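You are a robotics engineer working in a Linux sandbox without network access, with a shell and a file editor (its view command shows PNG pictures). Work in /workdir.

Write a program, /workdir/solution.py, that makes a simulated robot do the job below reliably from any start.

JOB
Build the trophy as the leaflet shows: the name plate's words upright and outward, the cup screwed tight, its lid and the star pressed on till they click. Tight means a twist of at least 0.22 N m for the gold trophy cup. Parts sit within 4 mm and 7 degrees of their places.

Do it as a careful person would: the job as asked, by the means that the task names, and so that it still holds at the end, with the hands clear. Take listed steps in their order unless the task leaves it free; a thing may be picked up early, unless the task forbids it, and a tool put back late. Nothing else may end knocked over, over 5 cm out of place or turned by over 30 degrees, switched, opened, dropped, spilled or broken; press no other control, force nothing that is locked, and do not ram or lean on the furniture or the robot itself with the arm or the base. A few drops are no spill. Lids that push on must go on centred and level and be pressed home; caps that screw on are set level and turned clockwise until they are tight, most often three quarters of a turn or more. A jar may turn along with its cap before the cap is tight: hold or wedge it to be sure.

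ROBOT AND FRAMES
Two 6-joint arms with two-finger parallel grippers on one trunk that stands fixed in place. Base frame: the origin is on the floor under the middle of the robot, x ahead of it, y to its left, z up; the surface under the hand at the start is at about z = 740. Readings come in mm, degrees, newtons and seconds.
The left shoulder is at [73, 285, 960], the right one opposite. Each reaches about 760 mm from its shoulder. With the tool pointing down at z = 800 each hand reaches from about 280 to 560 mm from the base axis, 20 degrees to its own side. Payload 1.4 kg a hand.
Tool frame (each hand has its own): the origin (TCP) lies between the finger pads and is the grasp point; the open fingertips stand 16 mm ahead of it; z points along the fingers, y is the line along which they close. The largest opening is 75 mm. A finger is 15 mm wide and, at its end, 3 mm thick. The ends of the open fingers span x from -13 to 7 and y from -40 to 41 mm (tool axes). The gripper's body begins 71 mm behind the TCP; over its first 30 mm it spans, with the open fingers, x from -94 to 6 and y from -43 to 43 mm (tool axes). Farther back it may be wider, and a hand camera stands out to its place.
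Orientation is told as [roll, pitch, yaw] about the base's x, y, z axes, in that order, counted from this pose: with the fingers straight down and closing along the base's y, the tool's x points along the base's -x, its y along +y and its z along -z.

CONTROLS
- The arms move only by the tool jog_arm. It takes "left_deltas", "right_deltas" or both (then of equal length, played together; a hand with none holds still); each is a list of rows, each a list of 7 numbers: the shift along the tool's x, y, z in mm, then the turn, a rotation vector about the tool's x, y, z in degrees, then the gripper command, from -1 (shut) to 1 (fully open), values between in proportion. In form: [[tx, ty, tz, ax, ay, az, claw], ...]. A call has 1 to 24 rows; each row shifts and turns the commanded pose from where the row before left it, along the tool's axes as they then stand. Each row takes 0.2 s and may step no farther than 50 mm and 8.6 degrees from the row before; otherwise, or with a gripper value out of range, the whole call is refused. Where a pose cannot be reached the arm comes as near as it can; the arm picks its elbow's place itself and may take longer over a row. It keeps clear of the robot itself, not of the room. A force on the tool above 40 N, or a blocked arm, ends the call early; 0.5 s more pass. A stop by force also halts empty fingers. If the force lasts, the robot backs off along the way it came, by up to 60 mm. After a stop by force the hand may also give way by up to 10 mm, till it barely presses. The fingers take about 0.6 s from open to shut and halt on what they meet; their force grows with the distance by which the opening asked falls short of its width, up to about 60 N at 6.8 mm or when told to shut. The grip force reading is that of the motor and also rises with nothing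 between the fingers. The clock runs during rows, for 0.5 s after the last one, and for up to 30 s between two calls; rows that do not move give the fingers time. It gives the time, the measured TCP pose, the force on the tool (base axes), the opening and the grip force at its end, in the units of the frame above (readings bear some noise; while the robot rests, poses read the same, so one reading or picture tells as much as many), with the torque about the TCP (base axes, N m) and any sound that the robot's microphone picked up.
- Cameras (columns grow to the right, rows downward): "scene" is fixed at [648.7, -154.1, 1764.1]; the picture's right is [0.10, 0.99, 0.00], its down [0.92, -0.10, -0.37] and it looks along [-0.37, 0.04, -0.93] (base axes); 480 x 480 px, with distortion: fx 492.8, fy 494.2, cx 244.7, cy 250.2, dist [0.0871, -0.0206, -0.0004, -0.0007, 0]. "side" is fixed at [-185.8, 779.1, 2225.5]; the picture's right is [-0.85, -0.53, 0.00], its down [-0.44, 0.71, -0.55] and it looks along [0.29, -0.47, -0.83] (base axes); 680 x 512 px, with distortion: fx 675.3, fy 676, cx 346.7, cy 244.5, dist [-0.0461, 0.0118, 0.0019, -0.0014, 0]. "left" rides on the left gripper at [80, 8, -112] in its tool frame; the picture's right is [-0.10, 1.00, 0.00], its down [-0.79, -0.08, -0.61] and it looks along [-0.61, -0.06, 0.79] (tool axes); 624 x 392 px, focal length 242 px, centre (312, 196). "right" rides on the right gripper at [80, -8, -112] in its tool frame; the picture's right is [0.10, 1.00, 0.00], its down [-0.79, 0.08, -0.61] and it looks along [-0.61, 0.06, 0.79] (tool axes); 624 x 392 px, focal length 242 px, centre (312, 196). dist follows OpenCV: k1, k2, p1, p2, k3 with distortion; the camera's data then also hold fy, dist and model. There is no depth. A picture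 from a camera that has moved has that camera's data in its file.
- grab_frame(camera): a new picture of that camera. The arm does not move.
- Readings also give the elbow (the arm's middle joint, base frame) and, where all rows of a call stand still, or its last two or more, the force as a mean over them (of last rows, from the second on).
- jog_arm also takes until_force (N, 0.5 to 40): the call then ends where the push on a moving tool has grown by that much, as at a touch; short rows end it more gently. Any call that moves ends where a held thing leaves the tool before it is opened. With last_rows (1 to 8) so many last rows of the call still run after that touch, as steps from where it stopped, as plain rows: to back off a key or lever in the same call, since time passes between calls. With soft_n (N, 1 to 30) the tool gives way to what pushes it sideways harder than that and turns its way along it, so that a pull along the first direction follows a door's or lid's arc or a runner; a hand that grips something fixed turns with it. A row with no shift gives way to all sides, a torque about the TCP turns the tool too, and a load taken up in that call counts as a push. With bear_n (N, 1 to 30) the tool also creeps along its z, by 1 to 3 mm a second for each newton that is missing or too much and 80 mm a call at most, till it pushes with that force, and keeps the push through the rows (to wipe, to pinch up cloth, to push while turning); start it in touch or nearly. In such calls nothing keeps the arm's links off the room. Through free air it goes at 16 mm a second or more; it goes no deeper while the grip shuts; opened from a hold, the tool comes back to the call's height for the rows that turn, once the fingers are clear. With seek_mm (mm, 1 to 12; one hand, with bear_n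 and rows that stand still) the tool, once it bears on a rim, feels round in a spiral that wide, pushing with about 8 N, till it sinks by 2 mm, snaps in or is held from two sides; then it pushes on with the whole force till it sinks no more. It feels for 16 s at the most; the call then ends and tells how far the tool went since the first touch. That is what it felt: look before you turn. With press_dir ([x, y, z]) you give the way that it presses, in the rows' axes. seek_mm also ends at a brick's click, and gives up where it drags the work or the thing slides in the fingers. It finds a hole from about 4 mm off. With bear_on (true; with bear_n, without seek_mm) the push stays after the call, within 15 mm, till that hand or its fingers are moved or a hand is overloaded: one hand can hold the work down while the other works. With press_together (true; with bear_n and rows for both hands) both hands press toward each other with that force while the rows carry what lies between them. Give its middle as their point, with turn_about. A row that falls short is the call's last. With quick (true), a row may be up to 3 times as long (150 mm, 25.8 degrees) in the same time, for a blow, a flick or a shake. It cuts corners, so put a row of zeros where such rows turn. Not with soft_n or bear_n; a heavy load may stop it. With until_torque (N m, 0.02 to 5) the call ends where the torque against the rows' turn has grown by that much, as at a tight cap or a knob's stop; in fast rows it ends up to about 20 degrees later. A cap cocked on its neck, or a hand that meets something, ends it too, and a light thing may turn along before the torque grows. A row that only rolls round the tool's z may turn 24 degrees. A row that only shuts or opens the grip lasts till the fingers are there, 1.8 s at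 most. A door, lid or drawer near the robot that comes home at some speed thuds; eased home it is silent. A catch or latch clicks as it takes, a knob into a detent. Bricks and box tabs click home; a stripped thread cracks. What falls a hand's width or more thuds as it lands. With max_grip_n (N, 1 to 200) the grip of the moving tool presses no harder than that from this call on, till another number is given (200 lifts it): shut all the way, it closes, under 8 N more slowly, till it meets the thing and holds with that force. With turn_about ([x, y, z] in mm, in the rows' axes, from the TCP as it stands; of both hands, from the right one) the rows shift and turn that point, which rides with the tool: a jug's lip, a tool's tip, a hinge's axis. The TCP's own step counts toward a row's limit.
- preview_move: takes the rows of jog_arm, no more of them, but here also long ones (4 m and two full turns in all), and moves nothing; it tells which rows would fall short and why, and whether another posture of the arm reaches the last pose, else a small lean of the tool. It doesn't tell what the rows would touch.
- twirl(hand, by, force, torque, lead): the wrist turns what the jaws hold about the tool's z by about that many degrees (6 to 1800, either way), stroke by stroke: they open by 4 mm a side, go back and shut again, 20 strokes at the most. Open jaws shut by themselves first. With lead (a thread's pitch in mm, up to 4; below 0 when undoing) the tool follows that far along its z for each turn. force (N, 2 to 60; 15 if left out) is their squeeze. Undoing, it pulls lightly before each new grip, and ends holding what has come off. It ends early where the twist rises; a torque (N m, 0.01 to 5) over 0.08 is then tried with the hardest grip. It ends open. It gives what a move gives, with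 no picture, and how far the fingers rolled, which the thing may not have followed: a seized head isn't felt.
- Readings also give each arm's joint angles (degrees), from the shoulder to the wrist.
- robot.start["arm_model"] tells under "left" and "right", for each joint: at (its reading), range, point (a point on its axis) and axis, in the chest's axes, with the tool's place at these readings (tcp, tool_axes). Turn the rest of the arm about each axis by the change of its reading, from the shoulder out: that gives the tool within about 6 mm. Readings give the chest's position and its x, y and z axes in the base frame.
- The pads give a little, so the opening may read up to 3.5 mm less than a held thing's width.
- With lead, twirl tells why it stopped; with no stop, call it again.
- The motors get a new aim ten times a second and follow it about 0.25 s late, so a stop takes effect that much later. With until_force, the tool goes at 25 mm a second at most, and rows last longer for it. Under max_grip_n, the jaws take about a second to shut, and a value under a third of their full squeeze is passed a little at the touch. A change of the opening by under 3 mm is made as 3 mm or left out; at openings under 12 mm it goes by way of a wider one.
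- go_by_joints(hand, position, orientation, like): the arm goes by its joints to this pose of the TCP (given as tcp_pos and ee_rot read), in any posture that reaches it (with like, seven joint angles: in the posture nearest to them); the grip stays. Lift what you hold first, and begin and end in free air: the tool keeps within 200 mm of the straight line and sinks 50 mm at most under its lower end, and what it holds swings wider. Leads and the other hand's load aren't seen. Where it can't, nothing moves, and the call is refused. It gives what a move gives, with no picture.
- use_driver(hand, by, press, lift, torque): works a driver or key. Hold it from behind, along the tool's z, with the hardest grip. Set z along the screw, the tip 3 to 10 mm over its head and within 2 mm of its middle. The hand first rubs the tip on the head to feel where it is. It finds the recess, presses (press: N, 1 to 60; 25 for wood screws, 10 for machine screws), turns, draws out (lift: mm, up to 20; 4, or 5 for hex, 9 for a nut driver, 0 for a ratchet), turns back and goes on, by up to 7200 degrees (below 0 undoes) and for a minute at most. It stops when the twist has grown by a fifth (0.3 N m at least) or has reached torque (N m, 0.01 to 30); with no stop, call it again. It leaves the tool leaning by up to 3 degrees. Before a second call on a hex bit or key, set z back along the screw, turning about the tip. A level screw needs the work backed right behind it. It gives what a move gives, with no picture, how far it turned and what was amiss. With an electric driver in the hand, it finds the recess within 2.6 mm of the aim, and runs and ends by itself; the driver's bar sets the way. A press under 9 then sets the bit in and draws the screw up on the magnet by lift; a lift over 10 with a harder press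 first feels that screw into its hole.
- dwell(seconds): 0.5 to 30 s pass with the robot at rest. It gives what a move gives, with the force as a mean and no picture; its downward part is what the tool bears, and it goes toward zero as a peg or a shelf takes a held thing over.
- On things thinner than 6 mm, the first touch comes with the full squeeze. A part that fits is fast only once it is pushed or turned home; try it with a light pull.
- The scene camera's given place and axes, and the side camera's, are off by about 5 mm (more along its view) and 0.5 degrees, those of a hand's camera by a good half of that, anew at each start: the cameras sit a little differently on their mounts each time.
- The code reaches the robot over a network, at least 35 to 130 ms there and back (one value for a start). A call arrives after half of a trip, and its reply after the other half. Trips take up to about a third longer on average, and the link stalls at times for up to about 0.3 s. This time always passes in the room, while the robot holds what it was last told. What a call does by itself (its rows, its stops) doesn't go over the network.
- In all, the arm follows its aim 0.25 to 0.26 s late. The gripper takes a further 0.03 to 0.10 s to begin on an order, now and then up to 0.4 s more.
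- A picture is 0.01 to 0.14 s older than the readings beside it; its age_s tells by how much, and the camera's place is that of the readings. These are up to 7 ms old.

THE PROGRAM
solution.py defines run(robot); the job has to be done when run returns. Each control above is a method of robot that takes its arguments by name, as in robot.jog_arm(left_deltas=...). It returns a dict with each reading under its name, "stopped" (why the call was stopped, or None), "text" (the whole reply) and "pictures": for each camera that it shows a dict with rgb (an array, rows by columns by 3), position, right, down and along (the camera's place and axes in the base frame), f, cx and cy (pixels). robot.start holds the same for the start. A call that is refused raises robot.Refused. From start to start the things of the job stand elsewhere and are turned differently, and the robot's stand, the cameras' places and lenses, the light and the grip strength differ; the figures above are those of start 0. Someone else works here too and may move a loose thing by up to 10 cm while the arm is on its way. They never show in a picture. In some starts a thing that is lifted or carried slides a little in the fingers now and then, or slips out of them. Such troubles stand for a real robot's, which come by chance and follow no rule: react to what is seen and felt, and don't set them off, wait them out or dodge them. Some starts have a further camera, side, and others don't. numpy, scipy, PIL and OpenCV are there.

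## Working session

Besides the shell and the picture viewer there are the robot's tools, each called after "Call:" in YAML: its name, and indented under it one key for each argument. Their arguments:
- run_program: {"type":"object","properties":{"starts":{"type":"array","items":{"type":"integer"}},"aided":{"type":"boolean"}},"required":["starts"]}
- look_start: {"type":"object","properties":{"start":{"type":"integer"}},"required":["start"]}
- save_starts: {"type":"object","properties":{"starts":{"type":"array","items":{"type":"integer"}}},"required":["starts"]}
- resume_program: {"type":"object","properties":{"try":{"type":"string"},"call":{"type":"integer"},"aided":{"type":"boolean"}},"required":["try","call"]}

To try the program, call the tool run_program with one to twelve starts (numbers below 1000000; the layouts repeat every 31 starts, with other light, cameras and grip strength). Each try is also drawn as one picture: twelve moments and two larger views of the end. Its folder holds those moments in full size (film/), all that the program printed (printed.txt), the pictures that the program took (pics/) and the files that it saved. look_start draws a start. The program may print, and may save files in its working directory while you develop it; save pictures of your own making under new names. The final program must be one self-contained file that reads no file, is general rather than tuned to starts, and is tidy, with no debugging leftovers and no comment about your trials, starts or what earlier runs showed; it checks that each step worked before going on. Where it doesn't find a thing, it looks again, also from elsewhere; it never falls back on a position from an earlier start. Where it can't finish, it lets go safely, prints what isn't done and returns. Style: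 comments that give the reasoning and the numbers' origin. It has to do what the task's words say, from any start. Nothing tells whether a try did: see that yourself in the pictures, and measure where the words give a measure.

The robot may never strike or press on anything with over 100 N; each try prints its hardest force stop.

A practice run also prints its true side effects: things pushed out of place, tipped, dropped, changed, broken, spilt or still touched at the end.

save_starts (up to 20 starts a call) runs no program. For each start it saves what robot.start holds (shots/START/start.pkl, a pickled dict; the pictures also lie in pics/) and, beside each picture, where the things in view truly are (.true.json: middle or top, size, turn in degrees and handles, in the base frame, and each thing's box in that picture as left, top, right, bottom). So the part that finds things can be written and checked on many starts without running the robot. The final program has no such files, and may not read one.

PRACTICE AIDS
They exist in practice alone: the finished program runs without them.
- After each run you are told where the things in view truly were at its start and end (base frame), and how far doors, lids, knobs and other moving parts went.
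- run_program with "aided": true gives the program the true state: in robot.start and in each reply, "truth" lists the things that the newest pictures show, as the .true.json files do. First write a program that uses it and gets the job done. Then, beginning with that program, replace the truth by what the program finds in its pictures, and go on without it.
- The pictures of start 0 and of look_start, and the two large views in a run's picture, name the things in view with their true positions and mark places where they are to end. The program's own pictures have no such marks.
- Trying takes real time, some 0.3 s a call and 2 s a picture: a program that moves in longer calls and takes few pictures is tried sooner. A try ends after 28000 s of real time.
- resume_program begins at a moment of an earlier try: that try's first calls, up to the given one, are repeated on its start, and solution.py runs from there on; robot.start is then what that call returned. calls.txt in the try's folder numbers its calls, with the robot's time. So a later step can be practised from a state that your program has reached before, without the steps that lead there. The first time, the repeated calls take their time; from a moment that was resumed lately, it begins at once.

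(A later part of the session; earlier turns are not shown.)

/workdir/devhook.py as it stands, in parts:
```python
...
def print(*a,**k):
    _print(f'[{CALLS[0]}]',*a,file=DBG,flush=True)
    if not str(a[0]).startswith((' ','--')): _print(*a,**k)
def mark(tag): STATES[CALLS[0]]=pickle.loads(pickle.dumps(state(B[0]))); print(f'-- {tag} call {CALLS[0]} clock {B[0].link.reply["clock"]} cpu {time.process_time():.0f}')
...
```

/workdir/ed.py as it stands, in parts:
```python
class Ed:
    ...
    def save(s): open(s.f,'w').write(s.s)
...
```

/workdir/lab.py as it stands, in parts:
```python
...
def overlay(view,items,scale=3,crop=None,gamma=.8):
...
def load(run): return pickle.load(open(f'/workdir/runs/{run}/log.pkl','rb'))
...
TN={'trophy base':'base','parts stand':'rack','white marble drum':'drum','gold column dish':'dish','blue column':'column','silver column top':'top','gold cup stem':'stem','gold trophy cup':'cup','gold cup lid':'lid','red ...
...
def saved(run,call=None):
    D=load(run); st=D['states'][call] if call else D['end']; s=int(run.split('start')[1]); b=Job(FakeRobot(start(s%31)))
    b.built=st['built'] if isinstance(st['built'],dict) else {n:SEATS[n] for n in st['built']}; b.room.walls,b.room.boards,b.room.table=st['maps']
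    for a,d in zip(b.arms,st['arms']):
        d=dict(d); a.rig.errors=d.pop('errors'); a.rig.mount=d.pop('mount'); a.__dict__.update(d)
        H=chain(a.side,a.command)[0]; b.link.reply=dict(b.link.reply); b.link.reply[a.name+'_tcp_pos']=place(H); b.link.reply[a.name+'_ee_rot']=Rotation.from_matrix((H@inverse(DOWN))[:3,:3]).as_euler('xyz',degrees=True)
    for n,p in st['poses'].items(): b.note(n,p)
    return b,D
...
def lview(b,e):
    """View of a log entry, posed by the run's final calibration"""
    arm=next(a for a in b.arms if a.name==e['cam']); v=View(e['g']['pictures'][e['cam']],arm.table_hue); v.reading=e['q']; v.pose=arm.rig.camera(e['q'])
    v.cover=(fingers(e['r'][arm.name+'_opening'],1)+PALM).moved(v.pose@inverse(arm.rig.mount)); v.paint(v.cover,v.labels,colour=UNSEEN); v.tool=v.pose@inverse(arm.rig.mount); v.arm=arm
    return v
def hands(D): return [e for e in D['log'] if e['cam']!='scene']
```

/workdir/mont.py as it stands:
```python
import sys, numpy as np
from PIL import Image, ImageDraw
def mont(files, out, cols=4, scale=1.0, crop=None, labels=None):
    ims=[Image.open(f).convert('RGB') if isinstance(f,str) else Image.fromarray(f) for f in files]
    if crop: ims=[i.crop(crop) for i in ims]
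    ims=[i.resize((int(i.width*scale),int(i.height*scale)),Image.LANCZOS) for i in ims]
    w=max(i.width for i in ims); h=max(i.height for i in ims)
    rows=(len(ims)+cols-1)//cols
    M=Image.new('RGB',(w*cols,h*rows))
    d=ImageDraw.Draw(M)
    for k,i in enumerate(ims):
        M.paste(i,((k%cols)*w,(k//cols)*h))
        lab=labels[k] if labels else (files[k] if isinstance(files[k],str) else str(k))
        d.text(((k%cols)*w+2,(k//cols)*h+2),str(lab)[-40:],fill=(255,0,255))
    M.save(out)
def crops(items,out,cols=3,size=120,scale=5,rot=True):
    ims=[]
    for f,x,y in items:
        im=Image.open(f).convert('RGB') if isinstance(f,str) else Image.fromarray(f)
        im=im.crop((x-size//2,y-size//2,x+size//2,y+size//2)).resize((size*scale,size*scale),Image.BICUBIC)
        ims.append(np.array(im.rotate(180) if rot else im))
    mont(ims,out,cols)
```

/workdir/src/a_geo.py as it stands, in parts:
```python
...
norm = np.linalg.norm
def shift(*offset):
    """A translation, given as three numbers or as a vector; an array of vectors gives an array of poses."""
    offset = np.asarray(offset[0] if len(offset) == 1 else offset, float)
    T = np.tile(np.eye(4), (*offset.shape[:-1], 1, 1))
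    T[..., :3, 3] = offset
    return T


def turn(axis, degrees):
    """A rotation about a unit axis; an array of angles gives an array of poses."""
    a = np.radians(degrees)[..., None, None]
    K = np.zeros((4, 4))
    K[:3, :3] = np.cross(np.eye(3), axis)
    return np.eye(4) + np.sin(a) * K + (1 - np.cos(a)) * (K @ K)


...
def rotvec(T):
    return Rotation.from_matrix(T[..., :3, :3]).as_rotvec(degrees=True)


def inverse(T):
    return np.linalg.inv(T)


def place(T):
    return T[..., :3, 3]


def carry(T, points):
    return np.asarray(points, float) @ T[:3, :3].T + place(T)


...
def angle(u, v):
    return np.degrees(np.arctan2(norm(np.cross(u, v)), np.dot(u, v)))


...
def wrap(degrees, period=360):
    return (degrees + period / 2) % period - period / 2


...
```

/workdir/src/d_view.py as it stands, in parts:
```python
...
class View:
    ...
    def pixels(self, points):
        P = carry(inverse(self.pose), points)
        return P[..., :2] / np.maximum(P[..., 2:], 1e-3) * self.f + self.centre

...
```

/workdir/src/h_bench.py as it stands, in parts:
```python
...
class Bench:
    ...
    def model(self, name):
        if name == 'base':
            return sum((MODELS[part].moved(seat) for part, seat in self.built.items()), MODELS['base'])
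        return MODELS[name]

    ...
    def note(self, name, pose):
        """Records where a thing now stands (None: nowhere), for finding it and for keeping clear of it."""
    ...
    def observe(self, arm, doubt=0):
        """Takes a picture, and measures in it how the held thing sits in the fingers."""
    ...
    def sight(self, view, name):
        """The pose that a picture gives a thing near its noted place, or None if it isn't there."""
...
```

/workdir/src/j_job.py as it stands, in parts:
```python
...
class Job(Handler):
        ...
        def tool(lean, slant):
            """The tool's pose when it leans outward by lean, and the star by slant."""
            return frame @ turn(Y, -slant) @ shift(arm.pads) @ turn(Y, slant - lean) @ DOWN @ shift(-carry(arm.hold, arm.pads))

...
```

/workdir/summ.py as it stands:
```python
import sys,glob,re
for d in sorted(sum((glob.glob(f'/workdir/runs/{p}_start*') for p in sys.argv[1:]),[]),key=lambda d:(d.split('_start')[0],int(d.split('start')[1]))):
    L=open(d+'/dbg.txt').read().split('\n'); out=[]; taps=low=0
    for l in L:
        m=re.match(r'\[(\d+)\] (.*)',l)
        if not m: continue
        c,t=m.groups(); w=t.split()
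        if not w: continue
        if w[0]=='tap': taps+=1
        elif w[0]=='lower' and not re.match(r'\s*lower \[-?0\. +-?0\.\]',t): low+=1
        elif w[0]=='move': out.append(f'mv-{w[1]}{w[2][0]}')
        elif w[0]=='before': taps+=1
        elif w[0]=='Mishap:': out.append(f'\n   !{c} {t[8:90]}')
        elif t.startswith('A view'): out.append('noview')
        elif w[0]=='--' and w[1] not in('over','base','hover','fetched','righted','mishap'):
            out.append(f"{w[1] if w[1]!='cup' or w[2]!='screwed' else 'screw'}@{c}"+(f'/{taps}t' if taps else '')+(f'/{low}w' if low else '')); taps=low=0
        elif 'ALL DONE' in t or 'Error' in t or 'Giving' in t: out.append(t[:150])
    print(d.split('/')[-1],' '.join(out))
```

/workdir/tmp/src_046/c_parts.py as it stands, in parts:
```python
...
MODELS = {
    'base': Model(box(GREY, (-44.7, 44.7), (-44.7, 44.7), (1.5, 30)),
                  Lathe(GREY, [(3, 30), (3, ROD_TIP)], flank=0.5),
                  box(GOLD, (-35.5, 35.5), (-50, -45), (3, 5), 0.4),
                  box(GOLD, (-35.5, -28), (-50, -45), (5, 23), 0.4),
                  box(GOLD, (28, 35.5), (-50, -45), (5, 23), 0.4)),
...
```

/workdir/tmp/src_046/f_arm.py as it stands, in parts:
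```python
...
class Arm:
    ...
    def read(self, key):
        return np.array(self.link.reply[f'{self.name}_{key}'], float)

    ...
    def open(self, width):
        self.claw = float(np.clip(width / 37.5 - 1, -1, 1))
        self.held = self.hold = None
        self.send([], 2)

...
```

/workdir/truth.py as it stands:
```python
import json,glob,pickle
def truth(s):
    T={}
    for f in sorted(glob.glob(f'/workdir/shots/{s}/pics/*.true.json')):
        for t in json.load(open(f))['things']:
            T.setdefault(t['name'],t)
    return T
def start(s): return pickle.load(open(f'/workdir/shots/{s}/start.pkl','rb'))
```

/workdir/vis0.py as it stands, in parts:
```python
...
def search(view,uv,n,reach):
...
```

Call:
run_program:
  starts: [7,8,9,10,11,12,13,14,15,16]
  aided: true

```text
start 7: the program ran to its end; ended at 3038 s after 1590 calls; force stops 0; side effects: none; picture: runs/048_start7/film.png
truly, at the start (base frame, mm): trophy base middle [500.0, -76.0, 824.0], turned -135.0 degrees; silver name plate middle [705.0, 24.0, 763.0], turned -120.0 degrees; white marble drum middle [520.0, 194.0, 749.0], turned -67.0 degrees; gold column dish middle [486.0, -213.0, 746.0], turned 164.0 degrees; blue column middle [610.0, -115.0, 775.0], turned -48.0 degrees; silver column top middle [354.0, -416.0, 748.0], turned -174.0 degrees; gold cup stem middle [430.0, -153.0, 754.0], turned 48.0 degrees; gold trophy cup middle [554.0, 47.0, 769.0], turned -149.0 degrees; gold cup lid middle [344.0, 4.0, 755.0], turned 115.0 degrees; red star middle [375.0, -92.0, 746.0], turned -45.0 degrees
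truly, at the end (base frame, mm): trophy base middle [266.0, -215.0, 824.0], turned -68.0 degrees; silver name plate middle [255.0, -41.0, 741.0], turned 174.0 degrees; white marble drum middle [268.0, -214.0, 779.0], turned 49.0 degrees; gold column dish middle [269.0, -214.0, 794.0], turned -62.0 degrees; blue column middle [268.0, -215.0, 827.0], turned 74.0 degrees; silver column top middle [268.0, -214.0, 863.0], turned -22.0 degrees; gold cup stem middle [268.0, -214.0, 885.0], turned 148.0 degrees; gold trophy cup middle [268.0, -214.0, 928.0], turned 117.0 degrees; gold cup lid middle [268.0, -214.0, 966.0], turned 81.0 degrees; red star middle [389.0, -367.0, 746.0], turned 96.0 degrees; ribbon spool middle [382.0, -693.0, 754.0], turned -128.0 degrees
Mishap: the plate is not seen on its seat.
Mishap: the top is not seen on its seat.
Mishap: the cup is not seen on its seat.
Mishap: the trophy does not turn.
Mishap: the trophy does not turn.
Mishap: the trophy does not turn.
Mishap: the trophy does not turn.
Mishap: the right arm stopped: stopped in row 7 (right hand): the held thing left the tool; the commanded pose is now the measured one.
Mishap: the trophy does not turn.
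Mishap: the trophy does not turn.
Mishap: the trophy does not turn.
Mishap: there is no way to move the star.
Mishap: the trophy does not turn.
Mishap: the right arm stopped: stopped in row 10 (right hand): the held thing left the tool; the commanded pose is now the measured one.
experiment>attempt Trouble('too many mishaps')

start 8: the program ran to its end; ended at 1297 s after 756 calls; force stops 0; side effects: none; picture: runs/048_start8/film.png
truly, at the start (base frame, mm): trophy base middle [316.0, -122.0, 824.0], turned 13.0 degrees; silver name plate middle [580.0, 2.0, 763.0], turned -71.0 degrees; white marble drum middle [336.0, 79.0, 749.0], turned 4.0 degrees; gold column dish middle [489.0, -349.0, 746.0], turned -119.0 degrees; blue column middle [456.0, 321.0, 775.0], turned 109.0 degrees; silver column top middle [361.0, -422.0, 748.0], turned -136.0 degrees; gold cup stem middle [448.0, -67.0, 754.0], turned 97.0 degrees; gold trophy cup middle [464.0, -247.0, 769.0], turned 40.0 degrees; gold cup lid middle [614.0, -383.0, 755.0], turned -8.0 degrees; red star middle [567.0, -265.0, 746.0], turned -158.0 degrees; parts stand middle [589.0, -21.0, 747.0], turned -71.0 degrees
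truly, at the end (base frame, mm): trophy base middle [310.0, -164.0, 824.0], turned 121.0 degrees; silver name plate middle [347.0, -141.0, 764.0], turned 121.0 degrees; white marble drum middle [307.0, -166.0, 779.0], turned -114.0 degrees; gold column dish middle [308.0, -166.0, 794.0], turned -179.0 degrees; blue column middle [308.0, -166.0, 827.0], turned -59.0 degrees; silver column top middle [308.0, -166.0, 863.0], turned 174.0 degrees; gold cup stem middle [309.0, -166.0, 885.0], turned -10.0 degrees; gold trophy cup middle [308.0, -166.0, 928.0], turned 112.0 degrees; gold cup lid middle [308.0, -166.0, 966.0], turned -137.0 degrees; red star middle [308.0, -166.0, 998.0], turned 121.0 degrees
Mishap: the base is not where it was.
Mishap: the lid does not go in.
ALL DONE

start 9: the program ran to its end; ended at 1621 s after 889 calls; force stops 0; side effects: tr star is still touched; picture: runs/048_start9/film.png
truly, at the start (base frame, mm): trophy base middle [412.0, 34.0, 824.0], turned 174.0 degrees; silver name plate middle [661.0, 16.0, 763.0], turned -73.0 degrees; white marble drum middle [446.0, -225.0, 749.0], turned 159.0 degrees; gold column dish middle [562.0, -49.0, 746.0], turned -163.0 degrees; blue column middle [575.0, 187.0, 775.0], turned -39.0 degrees; silver column top middle [565.0, -454.0, 748.0], turned -41.0 degrees; gold cup stem middle [465.0, -87.0, 754.0], turned 45.0 degrees; gold trophy cup middle [576.0, -311.0, 769.0], turned 152.0 degrees; gold cup lid middle [664.0, -156.0, 755.0], turned 167.0 degrees; red star middle [498.0, 219.0, 746.0], turned -85.0 degrees; parts stand middle [669.0, -8.0, 747.0], turned -73.0 degrees
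truly, at the end (base frame, mm): trophy base middle [396.0, -398.0, 824.0], turned -97.0 degrees; silver name plate middle [351.0, -394.0, 764.0], turned -97.0 degrees; white marble drum middle [399.0, -399.0, 779.0], turned 137.0 degrees; gold column dish middle [398.0, -398.0, 794.0], turned 157.0 degrees; blue column middle [399.0, -398.0, 827.0], turned -124.0 degrees; silver column top middle [399.0, -399.0, 864.0], turned -38.0 degrees; gold cup stem middle [398.0, -399.0, 885.0], turned -35.0 degrees; gold trophy cup middle [398.0, -399.0, 928.0], turned -65.0 degrees; gold cup lid middle [398.0, -399.0, 967.0], turned 134.0 degrees; red star middle [315.0, -406.0, 1049.0], turned 68.0 degrees
Mishap: the fingers did not close on the lid as they should.
Mishap: there is no way to move the star.
Mishap: there is no way to move the star.
Mishap: there is no way to move the star.
Mishap: there is no way to move the star.
Mishap: there is no way to move the star.
Mishap: there is no way to move the star.
Mishap: there is no way to move the star.
Mishap: there is no way to move the star.
Mishap: there is no way to move the star.
experiment>attempt Trouble('too many mishaps')

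start 10: the program ran to its end; ended at 1652 s after 889 calls; force stops 0; side effects: none; picture: runs/048_start10/film.png
truly, at the start (base frame, mm): trophy base middle [545.0, -64.0, 824.0], turned -177.0 degrees; silver name plate middle [635.0, 188.0, 763.0], turned -92.0 degrees; white marble drum middle [395.0, 49.0, 749.0], turned 31.0 degrees; gold column dish middle [401.0, -56.0, 746.0], turned 87.0 degrees; blue column middle [438.0, 237.0, 775.0], turned 73.0 degrees; silver column top middle [525.0, -343.0, 748.0], turned 171.0 degrees; gold cup stem middle [499.0, 141.0, 754.0], turned 50.0 degrees; gold trophy cup middle [550.0, 66.0, 769.0], turned 164.0 degrees; gold cup lid middle [511.0, -221.0, 755.0], turned -90.0 degrees; red star middle [584.0, 316.0, 746.0], turned 112.0 degrees; parts stand middle [635.0, 163.0, 747.0], turned -92.0 degrees
truly, at the end (base frame, mm): trophy base middle [399.0, -308.0, 824.0], turned 89.0 degrees; silver name plate middle [443.0, -308.0, 764.0], turned 89.0 degrees; white marble drum middle [396.0, -308.0, 779.0], turned -120.0 degrees; gold column dish middle [396.0, -308.0, 794.0], turned -50.0 degrees; blue column middle [396.0, -308.0, 827.0], turned -111.0 degrees; silver column top middle [396.0, -308.0, 864.0], turned 77.0 degrees; gold cup stem middle [396.0, -308.0, 885.0], turned -136.0 degrees; gold trophy cup middle [396.0, -308.0, 928.0], turned 156.0 degrees; gold cup lid middle [396.0, -308.0, 967.0], turned -90.0 degrees; red star middle [390.0, 33.0, 754.0], turned -34.0 degrees
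Mishap: the top is not where it was.
Mishap: the right arm stopped: stopped in row 6 (right hand): the held thing left the tool; the commanded pose is now the measured one.
Mishap: the right arm stopped: stopped in row 5 (right hand): the held thing left the tool; the commanded pose is now the measured one.
Mishap: the star is not where it was.
Mishap: the star is not where it was.
Mishap: the star is not where it was.
Mishap: the star is not where it was.
Mishap: the star is not where it was.
Mishap: the star is not where it was.
experiment>attempt Trouble('too many mishaps')

start 11: the program ran to its end; ended at 1850 s after 984 calls; force stops 0; side effects: tr star is still touched; picture: runs/048_start11/film.png
truly, at the start (base frame, mm): trophy base middle [351.0, -21.0, 824.0], turned -94.0 degrees; silver name plate middle [463.0, 231.0, 763.0], turned -79.0 degrees; white marble drum middle [339.0, 208.0, 749.0], turned 169.0 degrees; gold column dish middle [345.0, 124.0, 746.0], turned -174.0 degrees; blue column middle [555.0, 380.0, 775.0], turned -74.0 degrees; silver column top middle [448.0, -308.0, 748.0], turned -82.0 degrees; gold cup stem middle [412.0, 78.0, 754.0], turned 63.0 degrees; gold trophy cup middle [552.0, -168.0, 769.0], turned -141.0 degrees; gold cup lid middle [488.0, 68.0, 755.0], turned 138.0 degrees; red star middle [221.0, 28.0, 746.0], turned 63.0 degrees; parts stand middle [469.0, 206.0, 747.0], turned -79.0 degrees
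truly, at the end (base frame, mm): trophy base middle [298.0, -142.0, 824.0], turned -51.0 degrees; silver name plate middle [264.0, -170.0, 764.0], turned -51.0 degrees; white marble drum middle [301.0, -140.0, 779.0], turned -126.0 degrees; gold column dish middle [301.0, -141.0, 794.0], turned -108.0 degrees; blue column middle [301.0, -141.0, 827.0], turned -26.0 degrees; silver column top middle [300.0, -140.0, 863.0], turned 39.0 degrees; gold cup stem middle [300.0, -140.0, 885.0], turned 134.0 degrees; gold trophy cup middle [300.0, -140.0, 928.0], turned 114.0 degrees; gold cup lid middle [300.0, -140.0, 966.0], turned -68.0 degrees; red star middle [320.0, -403.0, 1067.0], turned -124.0 degrees; parts stand middle [468.0, 206.0, 747.0], turned -79.0 degrees
Mishap: the base is not where it was.
Mishap: the base is not where it was.
Mishap: the right arm cannot reach that far.
Mishap: the right arm stopped: stopped in row 3 (right hand): the held thing left the tool; the commanded pose is now the measured one.
Mishap: the right arm stopped: stopped in row 9 (right hand): the held thing left the tool; the commanded pose is now the measured one.
Mishap: the right arm stopped: stopped in row 17 (right hand): the held thing left the tool; the commanded pose is now the measured one.
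Mishap: the right arm cannot reach that far.
Mishap: the star is not in the fingers as it should be.
Mishap: the star is not in the fingers as it should be.
Mishap: the star is not in the fingers as it should be.
Mishap: there is no way to move the star.
experiment>attempt Trouble('too many mishaps')

start 12: the program ran to its end; ended at 1746 s after 1105 calls; force stops 0; side effects: none; picture: runs/048_start12/film.png
truly, at the start (base frame, mm): trophy base middle [529.0, -82.0, 824.0], turned 22.0 degrees; silver name plate middle [574.0, 159.0, 763.0], turned -75.0 degrees; white marble drum middle [326.0, 222.0, 749.0], turned -86.0 degrees; gold column dish middle [443.0, 43.0, 746.0], turned -104.0 degrees; blue column middle [536.0, 362.0, 775.0], turned 158.0 degrees; silver column top middle [401.0, -125.0, 748.0], turned -68.0 degrees; gold cup stem middle [329.0, -21.0, 754.0], turned 33.0 degrees; gold trophy cup middle [471.0, -226.0, 769.0], turned 165.0 degrees; gold cup lid middle [286.0, -260.0, 755.0], turned 143.0 degrees; red star middle [381.0, 326.0, 746.0], turned 140.0 degrees; parts stand middle [581.0, 135.0, 747.0], turned -75.0 degrees; leaflet middle [741.0, -61.0, 873.0], turned -91.0 degrees
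truly, at the end (base frame, mm): trophy base middle [352.0, -207.0, 824.0], turned 152.0 degrees; silver name plate middle [373.0, -169.0, 764.0], turned 152.0 degrees; white marble drum middle [351.0, -210.0, 779.0], turned -131.0 degrees; gold column dish middle [351.0, -209.0, 794.0], turned -142.0 degrees; blue column middle [265.0, -57.0, 760.0], turned 164.0 degrees; silver column top middle [401.0, -125.0, 748.0], turned -68.0 degrees; gold cup stem middle [329.0, -21.0, 754.0], turned 33.0 degrees; gold trophy cup middle [471.0, -226.0, 769.0], turned 165.0 degrees; gold cup lid middle [286.0, -260.0, 755.0], turned 143.0 degrees; red star middle [381.0, 326.0, 746.0], turned 140.0 degrees
Mishap: the column is not in the fingers as it should be.
Mishap: the column does not go in.
Mishap: the column does not go in.
Mishap: the column does not go in.
Mishap: the column does not go in.
Mishap: the column does not go in.
Mishap: the column does not go in.
Mishap: the column does not go in.
Mishap: the right arm stopped: stopped in row 10 (right hand): the held thing left the tool; the commanded pose is now the measured one.
experiment>attempt Trouble('too many mishaps')

start 13: the program ran to its end; ended at 1142 s after 639 calls; force stops 0; side effects: none; picture: runs/048_start13/film.png
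truly, at the start (base frame, mm): trophy base middle [587.0, 61.0, 824.0], turned -32.0 degrees; silver name plate middle [577.0, 260.0, 763.0], turned -88.0 degrees; white marble drum middle [483.0, 336.0, 749.0], turned 107.0 degrees; gold column dish middle [548.0, -61.0, 746.0], turned 89.0 degrees; blue column middle [475.0, 133.0, 775.0], turned 23.0 degrees; silver column top middle [560.0, -187.0, 748.0], turned -173.0 degrees; gold cup stem middle [351.0, 108.0, 754.0], turned 27.0 degrees; gold trophy cup middle [388.0, -242.0, 769.0], turned 19.0 degrees; gold cup lid middle [572.0, -286.0, 755.0], turned -120.0 degrees; red star middle [677.0, 272.0, 746.0], turned -20.0 degrees
truly, at the end (base frame, mm): trophy base middle [355.0, -132.0, 824.0], turned 119.0 degrees; silver name plate middle [394.0, -111.0, 764.0], turned 119.0 degrees; white marble drum middle [353.0, -134.0, 779.0], turned -50.0 degrees; gold column dish middle [353.0, -134.0, 794.0], turned -1.0 degrees; blue column middle [353.0, -134.0, 827.0], turned -83.0 degrees; silver column top middle [353.0, -134.0, 864.0], turned 112.0 degrees; gold cup stem middle [353.0, -133.0, 886.0], turned -110.0 degrees; gold trophy cup middle [353.0, -133.0, 929.0], turned -97.0 degrees; gold cup lid middle [353.0, -133.0, 967.0], turned -90.0 degrees; red star middle [677.0, 272.0, 746.0], turned -20.0 degrees; parts stand middle [574.0, 235.0, 747.0], turned -88.0 degrees
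Mishap: there is no way to move the star.
Mishap: there is no way to move the star.
Mishap: there is no way to move the star.
Mishap: there is no way to move the star.
Mishap: there is no way to move the star.
Mishap: there is no way to move the star.
Mishap: there is no way to move the star.
Mishap: there is no way to move the star.
experiment>attempt Trouble('too many mishaps')

start 14: the program ran to its end; ended at 1132 s after 668 calls; force stops 0; side effects: none; picture: runs/048_start14/film.png
truly, at the start (base frame, mm): trophy base middle [456.0, -114.0, 824.0], turned 177.0 degrees; silver name plate middle [467.0, 117.0, 763.0], turned -78.0 degrees; white marble drum middle [421.0, 256.0, 749.0], turned -167.0 degrees; gold column dish middle [259.0, -124.0, 746.0], turned -162.0 degrees; blue column middle [551.0, 202.0, 775.0], turned 79.0 degrees; silver column top middle [268.0, 60.0, 748.0], turned 138.0 degrees; gold cup stem middle [388.0, -2.0, 754.0], turned 80.0 degrees; gold trophy cup middle [421.0, -275.0, 769.0], turned 95.0 degrees; gold cup lid middle [290.0, -35.0, 755.0], turned 165.0 degrees; red star middle [350.0, 105.0, 746.0], turned -3.0 degrees; parts stand middle [472.0, 92.0, 747.0], turned -78.0 degrees; leaflet middle [739.0, 44.0, 873.0], turned -93.0 degrees
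truly, at the end (base frame, mm): trophy base middle [383.0, -160.0, 824.0], turned 114.0 degrees; silver name plate middle [423.0, -141.0, 764.0], turned 114.0 degrees; white marble drum middle [380.0, -161.0, 779.0], turned 82.0 degrees; gold column dish middle [380.0, -160.0, 794.0], turned 69.0 degrees; blue column middle [380.0, -161.0, 827.0], turned -52.0 degrees; silver column top middle [380.0, -161.0, 864.0], turned 4.0 degrees; gold cup stem middle [380.0, -161.0, 885.0], turned -45.0 degrees; gold trophy cup middle [380.0, -161.0, 928.0], turned -180.0 degrees; gold cup lid middle [380.0, -161.0, 967.0], turned 130.0 degrees; red star middle [380.0, -161.0, 998.0], turned 115.0 degrees
ALL DONE

start 15: the program ran to its end; ended at 2183 s after 1280 calls; force stops 0; side effects: none; picture: runs/048_start15/film.png
truly, at the start (base frame, mm): trophy base middle [409.0, -252.0, 824.0], turned 159.0 degrees; silver name plate middle [551.0, 11.0, 763.0], turned -107.0 degrees; white marble drum middle [505.0, 168.0, 749.0], turned -26.0 degrees; gold column dish middle [397.0, -392.0, 746.0], turned 169.0 degrees; blue column middle [418.0, -41.0, 775.0], turned 162.0 degrees; silver column top middle [687.0, -446.0, 748.0], turned 174.0 degrees; gold cup stem middle [427.0, 174.0, 754.0], turned -158.0 degrees; gold trophy cup middle [549.0, -441.0, 769.0], turned -178.0 degrees; gold cup lid middle [634.0, -197.0, 755.0], turned -80.0 degrees; red star middle [539.0, -316.0, 746.0], turned 157.0 degrees; parts stand middle [544.0, -13.0, 747.0], turned -107.0 degrees
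truly, at the end (base frame, mm): trophy base middle [340.0, -153.0, 824.0], turned 123.0 degrees; silver name plate middle [377.0, -128.0, 764.0], turned 123.0 degrees; white marble drum middle [338.0, -154.0, 779.0], turned -174.0 degrees; gold column dish middle [338.0, -154.0, 794.0], turned 124.0 degrees; blue column middle [337.0, -154.0, 827.0], turned 84.0 degrees; silver column top middle [337.0, -154.0, 863.0], turned 135.0 degrees; gold cup stem middle [338.0, -154.0, 885.0], turned 41.0 degrees; gold trophy cup middle [338.0, -154.0, 928.0], turned -79.0 degrees; gold cup lid middle [338.0, -154.0, 966.0], turned -124.0 degrees; red star middle [502.0, -401.0, 746.0], turned 87.0 degrees
Mishap: the base is not where it was.
Mishap: the base is not where it was.
Mishap: the base is not where it was.
Mishap: the base is not where it was.
Mishap: the base is not where it was.
Mishap: the lid does not go in.
Mishap: the right arm stopped: stopped in row 5 (right hand): the held thing left the tool; the commanded pose is now the measured one.
Mishap: the right arm stopped: stopped in row 8 (right hand): the held thing left the tool; the commanded pose is now the measured one.
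Mishap: the fingers did not close on the star as they should.
Mishap: the right arm cannot reach that far.
Mishap: there is no way to move the star.
A viewpoint is left out: the right arm stopped: stopped in row 15 (right hand): the held thing left the tool; the commanded pose is now the measured one.
Mishap: the star is not in the fingers as it should be.
Mishap: the right arm stopped: stopped in row 8 (right hand): the held thing left the tool; the commanded pose is now the measured one.
Mishap: the right arm stopped: stopped in row 15 (right hand): the held thing left the tool; the commanded pose is now the measured one.
experiment>attempt Trouble('too many mishaps')

start 16: the program ran to its end; ended at 1266 s after 742 calls; force stops 0; side effects: none; picture: runs/048_start16/film.png
truly, at the start (base frame, mm): trophy base middle [575.0, 62.0, 824.0], turned 148.0 degrees; silver name plate middle [407.0, 200.0, 763.0], turned -46.0 degrees; white marble drum middle [521.0, -100.0, 749.0], turned 31.0 degrees; gold column dish middle [586.0, -242.0, 746.0], turned -36.0 degrees; blue column middle [327.0, -6.0, 775.0], turned 137.0 degrees; silver column top middle [706.0, -102.0, 748.0], turned -116.0 degrees; gold cup stem middle [430.0, -69.0, 754.0], turned 152.0 degrees; gold trophy cup middle [450.0, -191.0, 769.0], turned 48.0 degrees; gold cup lid middle [484.0, -5.0, 755.0], turned -157.0 degrees; red star middle [275.0, 55.0, 746.0], turned -30.0 degrees; parts stand middle [424.0, 182.0, 747.0], turned -46.0 degrees
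truly, at the end (base frame, mm): trophy base middle [282.0, 177.0, 824.0], turned -116.0 degrees; silver name plate middle [241.0, 200.0, 774.0], turned -116.0 degrees; white marble drum middle [284.0, 176.0, 779.0], turned -25.0 degrees; gold column dish middle [284.0, 177.0, 794.0], turned -63.0 degrees; blue column middle [284.0, 177.0, 827.0], turned 47.0 degrees; silver column top middle [284.0, 177.0, 863.0], turned -150.0 degrees; gold cup stem middle [284.0, 176.0, 885.0], turned 86.0 degrees; gold trophy cup middle [284.0, 176.0, 928.0], turned -176.0 degrees; gold cup lid middle [484.0, -5.0, 755.0], turned -157.0 degrees; red star middle [275.0, 55.0, 746.0], turned -30.0 degrees; stock carton middle [382.0, 622.0, 785.0], turned -52.0 degrees; parts stand middle [422.0, 181.0, 747.0], turned -47.0 degrees
Mishap: the left arm stopped: left hand out of reach, approached as far as the arm can.
Mishap: the left arm stopped: left hand out of reach, approached as far as the arm can.
Mishap: the left arm stopped: left hand out of reach, approached as far as the arm can.
Mishap: the left arm stopped: left hand out of reach, approached as far as the arm can.
Mishap: the column is not where it was.
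Mishap: the base is not where it was.
Mishap: the base is not where it was.
Mishap: the base is not where it was.
Mishap: the base is not where it was.
Mishap: the base is not where it was.
Mishap: the base is not where it was.
Mishap: the base is not where it was.
Mishap: the base is not where it was.
experiment>attempt Trouble('too many mishaps')
```

```bash
cd /workdir && sed -i "s/    if not str(a\[0\]).startswith((' ','--')): _print(\*a,\*\*k)/    if not str(a[0]).startswith((' ','--','Mishap','A view')): _print(*a,**k)/" devhook.py && cat > sh.py <<'E'
# sh.py RUN FROM TO [regex to keep] : compact debug listing
import sys,re
run,a,b=sys.argv[1],int(sys.argv[2]),int(sys.argv[3]); pat=sys.argv[4] if len(sys.argv)>4 else '.'; part=sys.argv[5].split(',') if len(sys.argv)>5 else []
for l in open(f'/workdir/runs/{run}/dbg.txt'):
    m=re.match(r'\[(\d+)\] (.*)',l)
    if not m or not a<=int(m[1])<=b or re.match(r'\s*(call \d|-- mishap)',m[2]): continue
    t=m[2].strip()
    if t.startswith('truth'):
        t=' '.join(p.strip() for p in t[6:].split('|') if p.split()[0] in part)
        if not t: continue
        t='truth '+t.replace('.0','')
    elif not re.search(pat,t): continue
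    t=re.sub(r'(-?\d+\.\d{3,})',lambda k:f'{float(k[1]):.1f}',t); t=re.sub(r'\[([-\d. e+]+)\]',lambda k:'['+' '.join(f'{float(x):.1f}'.rstrip('0').rstrip('.').replace('-0','0') if abs(float(x))<.05 else f'{float(x):.1f}'.rstrip('0').rstrip('.') for x in k[1].split())+']',t)
    print(m[1],re.sub(' +',' ',t).replace('the commanded pose is now the measured one','')[:170])
E
python sh.py 048_start7 55 135 '^(?!sight (?!base|plate))' base,plate | head -50; python summ.py 048 | grep -v "^   !" | cut -c1-220
```

```text
55 -- kit found call 55 clock 101.6 cpu 45
55 frame [0.9 3.2] -0.31 scale 0.68 missing set() base:0.1/-0 plate:0.8 drum:2.4 dish:1.0 column:1.2 top:3.1 stem:0.1 cup:0.8 lid:1.6 star:1.0/0 stand:0.5/0
55 move base right 0.8 [240 -120 740] 180.0 15.0
58 sight base 0.8 0.67 [-0.9 -0.2 -0.3] [0 0.1 -0.4]
64 shut base 5.0 [0.5 0.1 -0.8] [0 0 -0.2]
66 hold base 0.48 0.53 [0.4 -2.6 2.7] [0.5 0.3 0] 5.0
69 hold base 0.53 0.56 [-0.2 -0.2 0.2] [0.2 -0.3 0.1] 5.0
76 sight base 0.74 0.66 [-0.2 3.7 -0.2] [0.2 0.1 0.8]
76 -- base call 76 clock 163.1 cpu 46
81 sight plate 0.84 0.84 [-1.4 0.4 -4.5] [0 0.1 -0.1]
86 shut plate 61.0 [0.9 0 -1.8] [-0.1 0 -0.2]
88 hold plate 0.92 0.87 [0.7 -0.1 -1.2] [0 0 0] 61.0
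91 -- hover call 91 clock 198.1 cpu 46
92 hold plate 0.81 0.84 [-0.2 0 -0.1] [0 0 0.1] 61.0
92 sight base 0.71 0.78 [-0.4 -3.9 3.5] [-0.1 0.2 0.9]
95 hold plate 0.84 0.85 [0 0 0] [0 0 0] 61.0
95 sight base 0.69 0.76 [0.8 0.3 3.1] [0 0.1 0.4]
99 before [-1.7 -5.4 19.1]
100 leant [-0.7 -5 15] [-0.6 2.8 1.4]
101 corner [0 -4.5 13.4] [0.2 -0.7 -1.3]
102 both [-3.7 1 15.5] [-1.9 3 3.8]
104 hold plate 0.81 0.83 [2.2 0 -3.8] [-0.1 0.1 0.2] 61.1
104 sight base 0.61 0.71 [-1.6 -0.4 3.5] [0 0.1 -0.3]
108 hold plate 0.83 0.85 [-0.3 0.2 0.4] [-0.1 0 0.1] 61.1
108 sight base 0.62 0.72 [0.2 -0.6 3.8] [0 0.2 -1]
112 before [-0.8 -4.4 21.4]
113 leant [-0.9 1.5 18.7] [-0.2 0.6 -0.5]
114 corner [-0.1 1.9 17.2] [-3 4.9 4.6]
115 both [0.1 5.7 16.5] [-0.6 5.8 8.1]
117 hold plate 0.78 0.82 [-0.3 0.2 0.2] [0 -0.1 0.1] 61.1
117 sight base 0.65 0.74 [0 0.4 3.3] [-0.1 0.1 1.1]
121 hold plate 0.77 0.81 [0.3 0.1 -0.4] [0 0 0.1] 61.1
121 sight base 0.57 0.69 [0.2 -0.1 3.9] [0.1 0.1 -0.4]
123 before [-2.7 -3.6 21]
124 leant [-4 1.9 19.3] [-0.8 0.4 0.3]
125 corner [-3.7 5 17] [2 -1 -0.4]
126 both [-6.5 6.4 13.8] [-2.2 0.7 3]
128 hold plate 0.72 0.78 [-1.8 0.8 2.4] [0 -0.1 0] 61.0
128 sight base 0.61 0.72 [-0.3 0.7 3.8] [-0.1 0.1 0.3]
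132 hold plate 0.72 0.78 [-0.1 0.1 0.3] [0 0 0] 61.0
132 sight base 0.59 0.7 [0.9 -0.4 3.3] [0 0 -0.3]
048_start7 kit@55 mv-baser 
048_start8 kit@55 mv-baser name@105/1t drum@141/2t dish@177/2t mv-columnl column@233/3t top@267/2t stem@300/2t cup@343/6t screw@485 
048_start9 kit@55 mv-basel name@108/1t mv-baser drum@173/5t dish@250/13t mv-columnl column@306/3t top@336/2t stem@368/2t cup@404/4t screw@550 mv-lidr 
048_start10 kit@55 mv-baser name@105/1t mv-baser drum@159/2t dish@192/2t mv-columnl column@245/3t 
048_start11 kit@55 mv-baser name@103/1t drum@145/2t/5w dish@177/2t mv-columnl column@228/2t top@263/3t stem@293/2t cup@339/7t screw@484 
048_start12 kit@55 mv-baser name@108/1t drum@146/2t dish@181/2t mv-columnl 
048_start13 kit@55 mv-basel name@103/1t mv-druml drum@155/2t dish@192/2t mv-columnr column@245/3t top@277/2t stem@309/2t cup@337/3t screw@469 lid@523/2t 
048_start14 kit@55 mv-baser name@101/1t mv-drumr drum@160/2t dish@194/2t mv-columnl column@259/6t top@293/2t stem@335/5t cup@372/4t screw@518 lid@578/2t mv-starl star@657/2t ALL DONE
048_start15 kit@55 mv-baser name@106/1t mv-druml drum@160/2t dish@260/20t/4w column@293/3t mv-topr top@345/2t mv-steml stem@399/2t cup@428/2t screw@571 
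048_start16 kit@55 mv-basel 
```

```bash
cd /workdir && python sh.py 048_start7 133 165 '^(?!sight (?!base|plate))' base,plate | head -24; cat > tmp/crop.py <<'E'
exec(open('/workdir/lab.py').read())
# crop.py RUN HALF SCALE CALL... : crops round the fingertips (or @name), noted poses overlaid after a fresh fit
run=sys.argv[1]; half,scale=int(sys.argv[2]),int(sys.argv[3]); calls=[int(c) for c in sys.argv[4:] if c[0]!='@']; focus=[c[1:] for c in sys.argv[4:] if c[0]=='@']
b,D=saved(run); ims=[]; H=hands(D)
for k,e in enumerate(H):
    if e['call'] in calls:
        v=lview(b,e); b.built=e['built']; nx=H[min(k+1,len(H)-1)]
        items=[(b.model(n),T) for n,T in e['poses'].items()]
        if e['held']: items.append((b.model(e['held']),v.tool@e['hold']))
        uv=v.pixels(carry(e['poses'][focus[0]],[0,0,15.]) if focus else carry(v.tool,[0,0,25.]))
        ims.append(overlay(v,items,scale,(uv[0],uv[1],half)))
n=max(1500//(2*half*scale),1); ims+=[0*ims[0]]*(-len(ims)%n if len(ims)>n else 0)
from PIL import Image
Image.fromarray(np.vstack([np.hstack(ims[i:i+n]) for i in range(0,len(ims),n)])).save('/workdir/tmp/o.png')
E
python tmp/crop.py 048_start7 80 3 95 108 132
```

```text
136 before [-1.2 -3.8 22.4]
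137 leant [-0.5 1.9 21] [-0.1 1.2 -0.4]
138 corner [7.7 2.8 13.5] [-1.1 1 0.3]
139 both [10.3 2.1 6] [0.1 0.7 0.3]
140 home [13.4 2.8 1.2] [0 1.9 1.7]
143 sight base 0.77 0.68 [1.2 -1.3 3.2] [0 0.1 0.1]
143 seated plate 0.32 0.26 53 0.49 [0.3 -0.3 -0.2]
143 Mishap: the plate is not seen on its seat.
143 insert_plate>release
144 truth base [239, -116, 824] y-180 t0 plate [253, -55, 753] y-173 t49
155 sight base 0.86 0.78 [-1.4 3.3 1.8] [0.1 0.1 -0.6]
155 sight base 0.83 0.77 [0.6 0.5 -0.3] [0 0 -0.6]
155 seated plate 0.59 0.59 0 0.51 [0.5 0.9 -9.7]
157 sight base 0.0 0.0 [0 0 0] [0 0 0]
157 sight base 0.0 0.0 [0 0 0] [0 0 0]
157 seated plate 0.0 0.0 1 0.0 [0 0 0]
159 sight base 0.0 0.0 [0 0 0] [0 0 0]
159 sight base 0.0 0.0 [0 0 0] [0 0 0]
159 seated plate 0.0 0.0 1 0.0 [0 0 0]
159 stock ['plate', 'top'] {}
161 sight base 0.0 0.0 [0 0 0] [0 0 0]
161 sight base 0.0 0.0 [0 0 0] [0 0 0]
161 seated plate 0.0 0.0 1 0.0 [0 0 0]
163 sight base 0.0 0.0 [0 0 0] [0 0 0]
```

View /workdir/tmp/o.png

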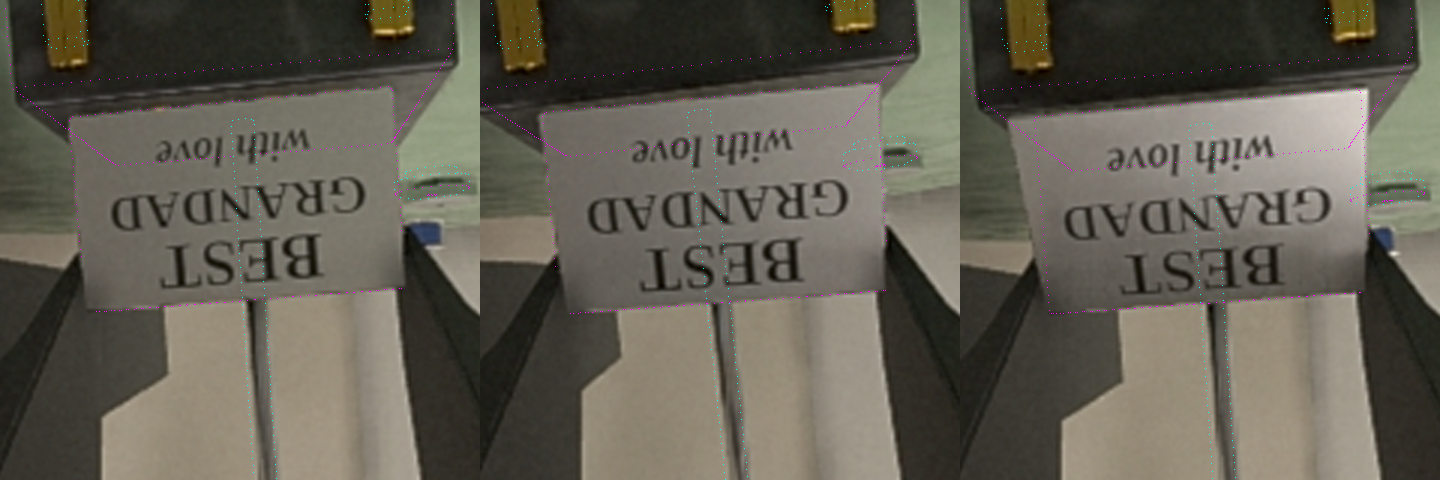

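```bash
cd /workdir && cat > tmp/relp.py <<'E'
exec(open('/workdir/lab.py').read())
import io,contextlib
run=sys.argv[1]; b,D=saved(run); H=hands(D); ims=[]
for k,e in enumerate(H):
    if e['held']=='plate' and 'base' in e['poses'] and norm(place(lview(b,e).tool)-place(e['poses']['base']))<130:
        v=lview(b,e); b.built={}; b.poses={}
        for n,T in e['poses'].items(): b.note(n,T)
        arm=v.arm; arm.held,arm.hold='plate',e['hold']; arm.look=lambda: v
        with contextlib.redirect_stdout(io.StringIO()):
            v=b.observe(arm); base=b.sight(v,'base')
        if base is None: continue
        P=inverse(base)@v.tool@arm.hold; T={TN.get(t['name']):t for t in e['g']['truth']}
        B=shift(*T['base']['centre'][:2],740)@turn(Z,T['base']['yaw'])
        c=carry(inverse(B),T['plate']['centre'])+[0,-2.65,0]
        print(e['call'],arm.name,'lean',round(angle(v.tool[:3,2],-Z)),'err',carry(P,[0,0,19.])-c,'rot',rotvec(P),'true yaw',round(wrap(T['plate']['yaw']-T['base']['yaw']),1),'tilt',T['plate'].get('tilt'),'q',e['q'].round())
        uv=v.pixels(carry(v.tool,[0,0,40.])); ims.append(overlay(v,[(MODELS['base'],base),(MODELS['plate'],v.tool@arm.hold)],4,(uv[0],uv[1],90)))
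from PIL import Image
Image.fromarray(np.hstack([ims[1],ims[-1]])).save('/workdir/tmp/o.png')
E
for s in 8 9 13 16 7; do python tmp/relp.py 048_start$s | tail -$((s==7?5:1)); done; python -c "
import pickle;D=pickle.load(open('runs/048_start7/log.pkl','rb'));print([t for t in D['log'][40]['g']['truth'] if 'base' in t['name'] or 'plate' in t['name']])"
```

```text
97 left lean 40 err [-0.48 -0.59  0.77] rot [ 0.8  -0.18  0.69] true yaw 2.0 tilt 1 q [ 64.  28. 116.  -8.  91.   3.]
97 right lean 54 err [ 0.32 -0.16  0.62] rot [-0.99 -0.71 -0.68] true yaw 0.0 tilt 1 q [ 45.  27. 130. -28.  92.  -1.]
94 left lean 40 err [-1.35  0.35  0.23] rot [ 0.43  0.21 -0.49] true yaw 0.0 tilt 1 q [ 55.  27. 116.  -4.  87.  -4.]
165 left lean 25 err [ 9.04  4.85 -0.52] rot [ 0.38 -2.39  0.27] true yaw 0.0 tilt 5 q [ 41.  39. 102.  66.  91.  -2.]
108 left lean 58 err [-0.81 -1.25 -0.08] rot [2.38 1.9  2.77] true yaw 3.0 tilt 10 q [ 56.  21. 143. -39.  62. -18.]
117 left lean 57 err [-1.    1.52  0.59] rot [ 2.07 -1.87 -0.73] true yaw 1.0 tilt 17 q [ 54.  23. 139. -35.  57. -18.]
121 left lean 55 err [-1.27  0.32 -0.32] rot [ 0.35 -0.69 -2.84] true yaw -2.0 tilt 19 q [ 54.  22. 139. -30.  57. -22.]
128 left lean 57 err [-2.35  5.27 -0.04] rot [ 1.53  2.01 -0.05] true yaw 1.0 tilt 23 q [ 56.  22. 140. -37.  61. -19.]
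132 left lean 54 err [-2.44  5.48 -0.86] rot [-0.84  0.02  0.11] true yaw 1.0 tilt 26 q [ 55.  20. 140. -30.  61. -20.]
[{'name': 'trophy base', 'centre': [239.0, -116.0, 824.0], 'size': [90.0, 95.0, 169.0], 'yaw': -180.0, 'tilt': 0, 'foot_top_z': [740.0, 909.0]}, {'name': 'silver name plate', 'centre': [253.0, -55.0, 753.0], 'size': [62.0, 2.0, 38.0], 'yaw': -173.0, 'tilt': 49, 'foot_top_z': [739.0, 766.0]}]
```

View /workdir/tmp/o.png

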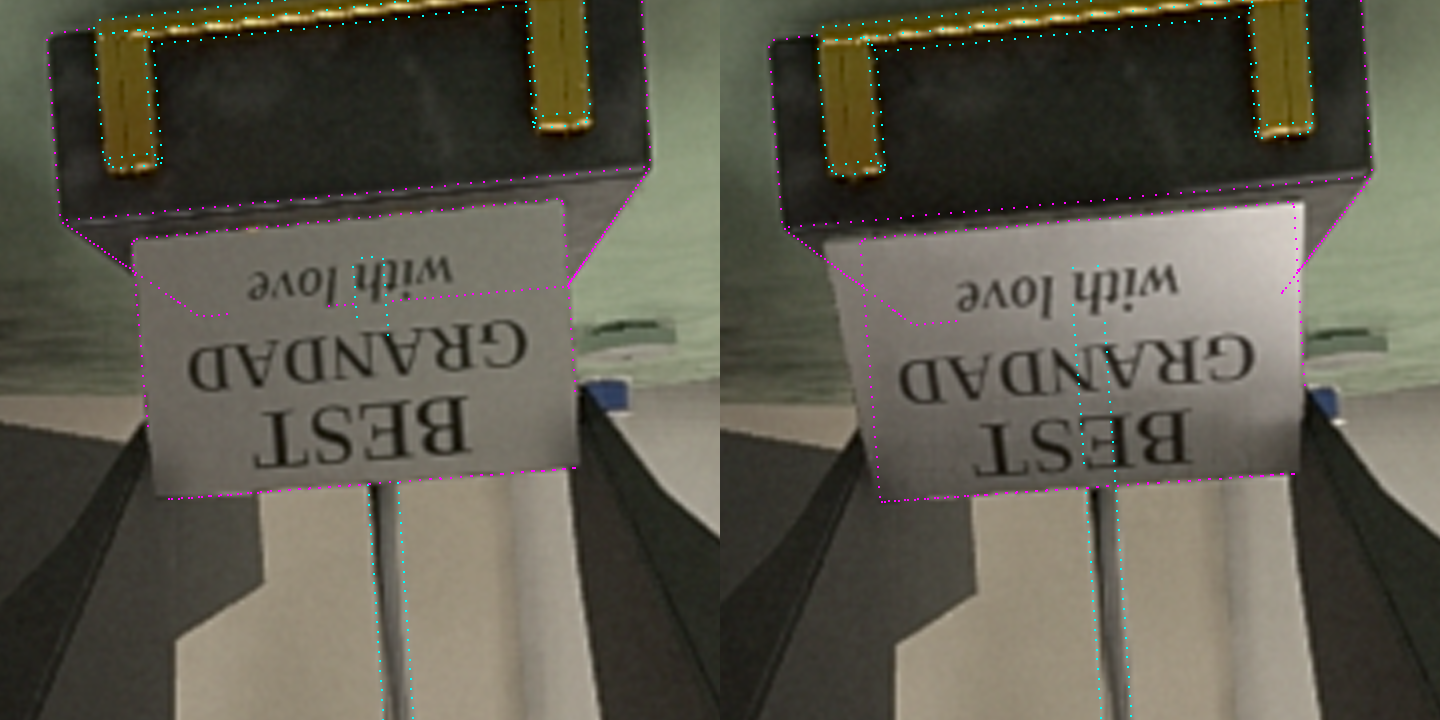

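```bash
cd /workdir && python sh.py 048_start16 55 260 '^(?!sight|hold|frame|fits|tap|lower)' base,plate | head -48; grep "call 1[0-9][0-9] \[" runs/048_start16/dbg.txt | head -2 | cut -c1-400
```

```text
55 -- kit found call 55 clock 101.4 cpu 40
55 move base left 31.5 [280 180 740] 135.0 30.0
62 shut base 5.2 [-2.1 1.6 -3.1] [0.5 0.3 -0.1]
74 Mishap: the left arm stopped: left hand out of reach, approached as far as the arm can.
74 insert_plate>turn_base_for_plate>move>set_down>let_go>toward>line>_traced>follow>send
75 truth base [280, 175, 824] y135 t0 plate [407, 200, 763] y-46 t2
79 Mishap: the left arm stopped: left hand out of reach, approached as far as the arm can.
79 recover>retreat>let_go>toward>line>_traced>follow>send
80 truth base [280, 175, 824] y135 t0 plate [407, 200, 763] y-46 t2
84 Mishap: the left arm stopped: left hand out of reach, approached as far as the arm can.
84 recover>retreat>let_go>toward>line>_traced>follow>send
85 truth base [280, 175, 824] y135 t0 plate [407, 200, 763] y-46 t2
89 Mishap: the left arm stopped: left hand out of reach, approached as far as the arm can.
89 recover>retreat>let_go>toward>line>_traced>follow>send
90 truth base [280, 175, 824] y135 t0 plate [407, 200, 763] y-46 t2
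99 move base left 2.0 [280 180 740] -45.0 5.0
109 shut base 5.2 [0.3 -0.4 0.2] [0.1 -0.3 -0.1]
122 -- base call 122 clock 220.6 cpu 42
132 shut plate 1.8 [-1.9 0.6 -2.6] [0 0.5 -0.4]
135 -- hover call 135 clock 244.6 cpu 43
143 before [-2.8 -4.1 21.4]
144 leant [-2.3 1.9 22.4] [-0.9 0.6 -0.5]
145 corner [0.7 2.6 16.2] [-3.3 0.6 -0.3]
146 both [-1.8 3 12.6] [1.1 -0.9 2.8]
156 before [-2.3 -4 22.3]
157 leant [-5 2.4 22] [-1.4 0.3 0.2]
158 corner [-0.8 3.1 20.5] [1.3 -2.5 3.4]
159 both [1.7 -1.2 15.2] [-1 -0.9 2.7]
169 before [-1.9 -3.7 22.1]
170 leant [-0.5 1.1 22.2] [-0.9 1.1 0.9]
171 corner [6 2.5 14.9] [-1.8 1.6 0.9]
172 both [4.6 2.1 11.4] [1.3 -1.1 0.5]
173 home [5.5 2.6 12.7] [2.5 -3 6]
176 seated plate 0.76 0.76 0 0.63 [0 -3.4 2.6]
176 -- name plate put in call 176 clock 298.0 cpu 45
176 -- base within reach call 176 clock 298.0 cpu 45
176 move drum left 2.0 [440 420 740] 60.0 35.0
184 shut drum 53.9 [0.1 -0.1 1.3] [-0.4 0.5 0.9]
195 bring drum left 0.0 5 249
204 shut drum 53.9 [-1.9 -0.4 0.1] [-0.1 0.2 0.2]
213 -- over drum call 213 clock 356.5 cpu 46
220 deeper [-1.1 1 -6.9] [0 -1 -1.8]
228 seated drum 0.84 0.84 90 0.78 [-1.2 -0.1 4.1]
228 -- drum put on call 228 clock 376.9 cpu 47
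228 move dish right 2.9 [380 80 740] 45.0 15.0
238 shut dish 52.8 [0.5 -0.4 1.1] [0 -0.1 0.1]
249 bring dish left 0.0 0 252
```

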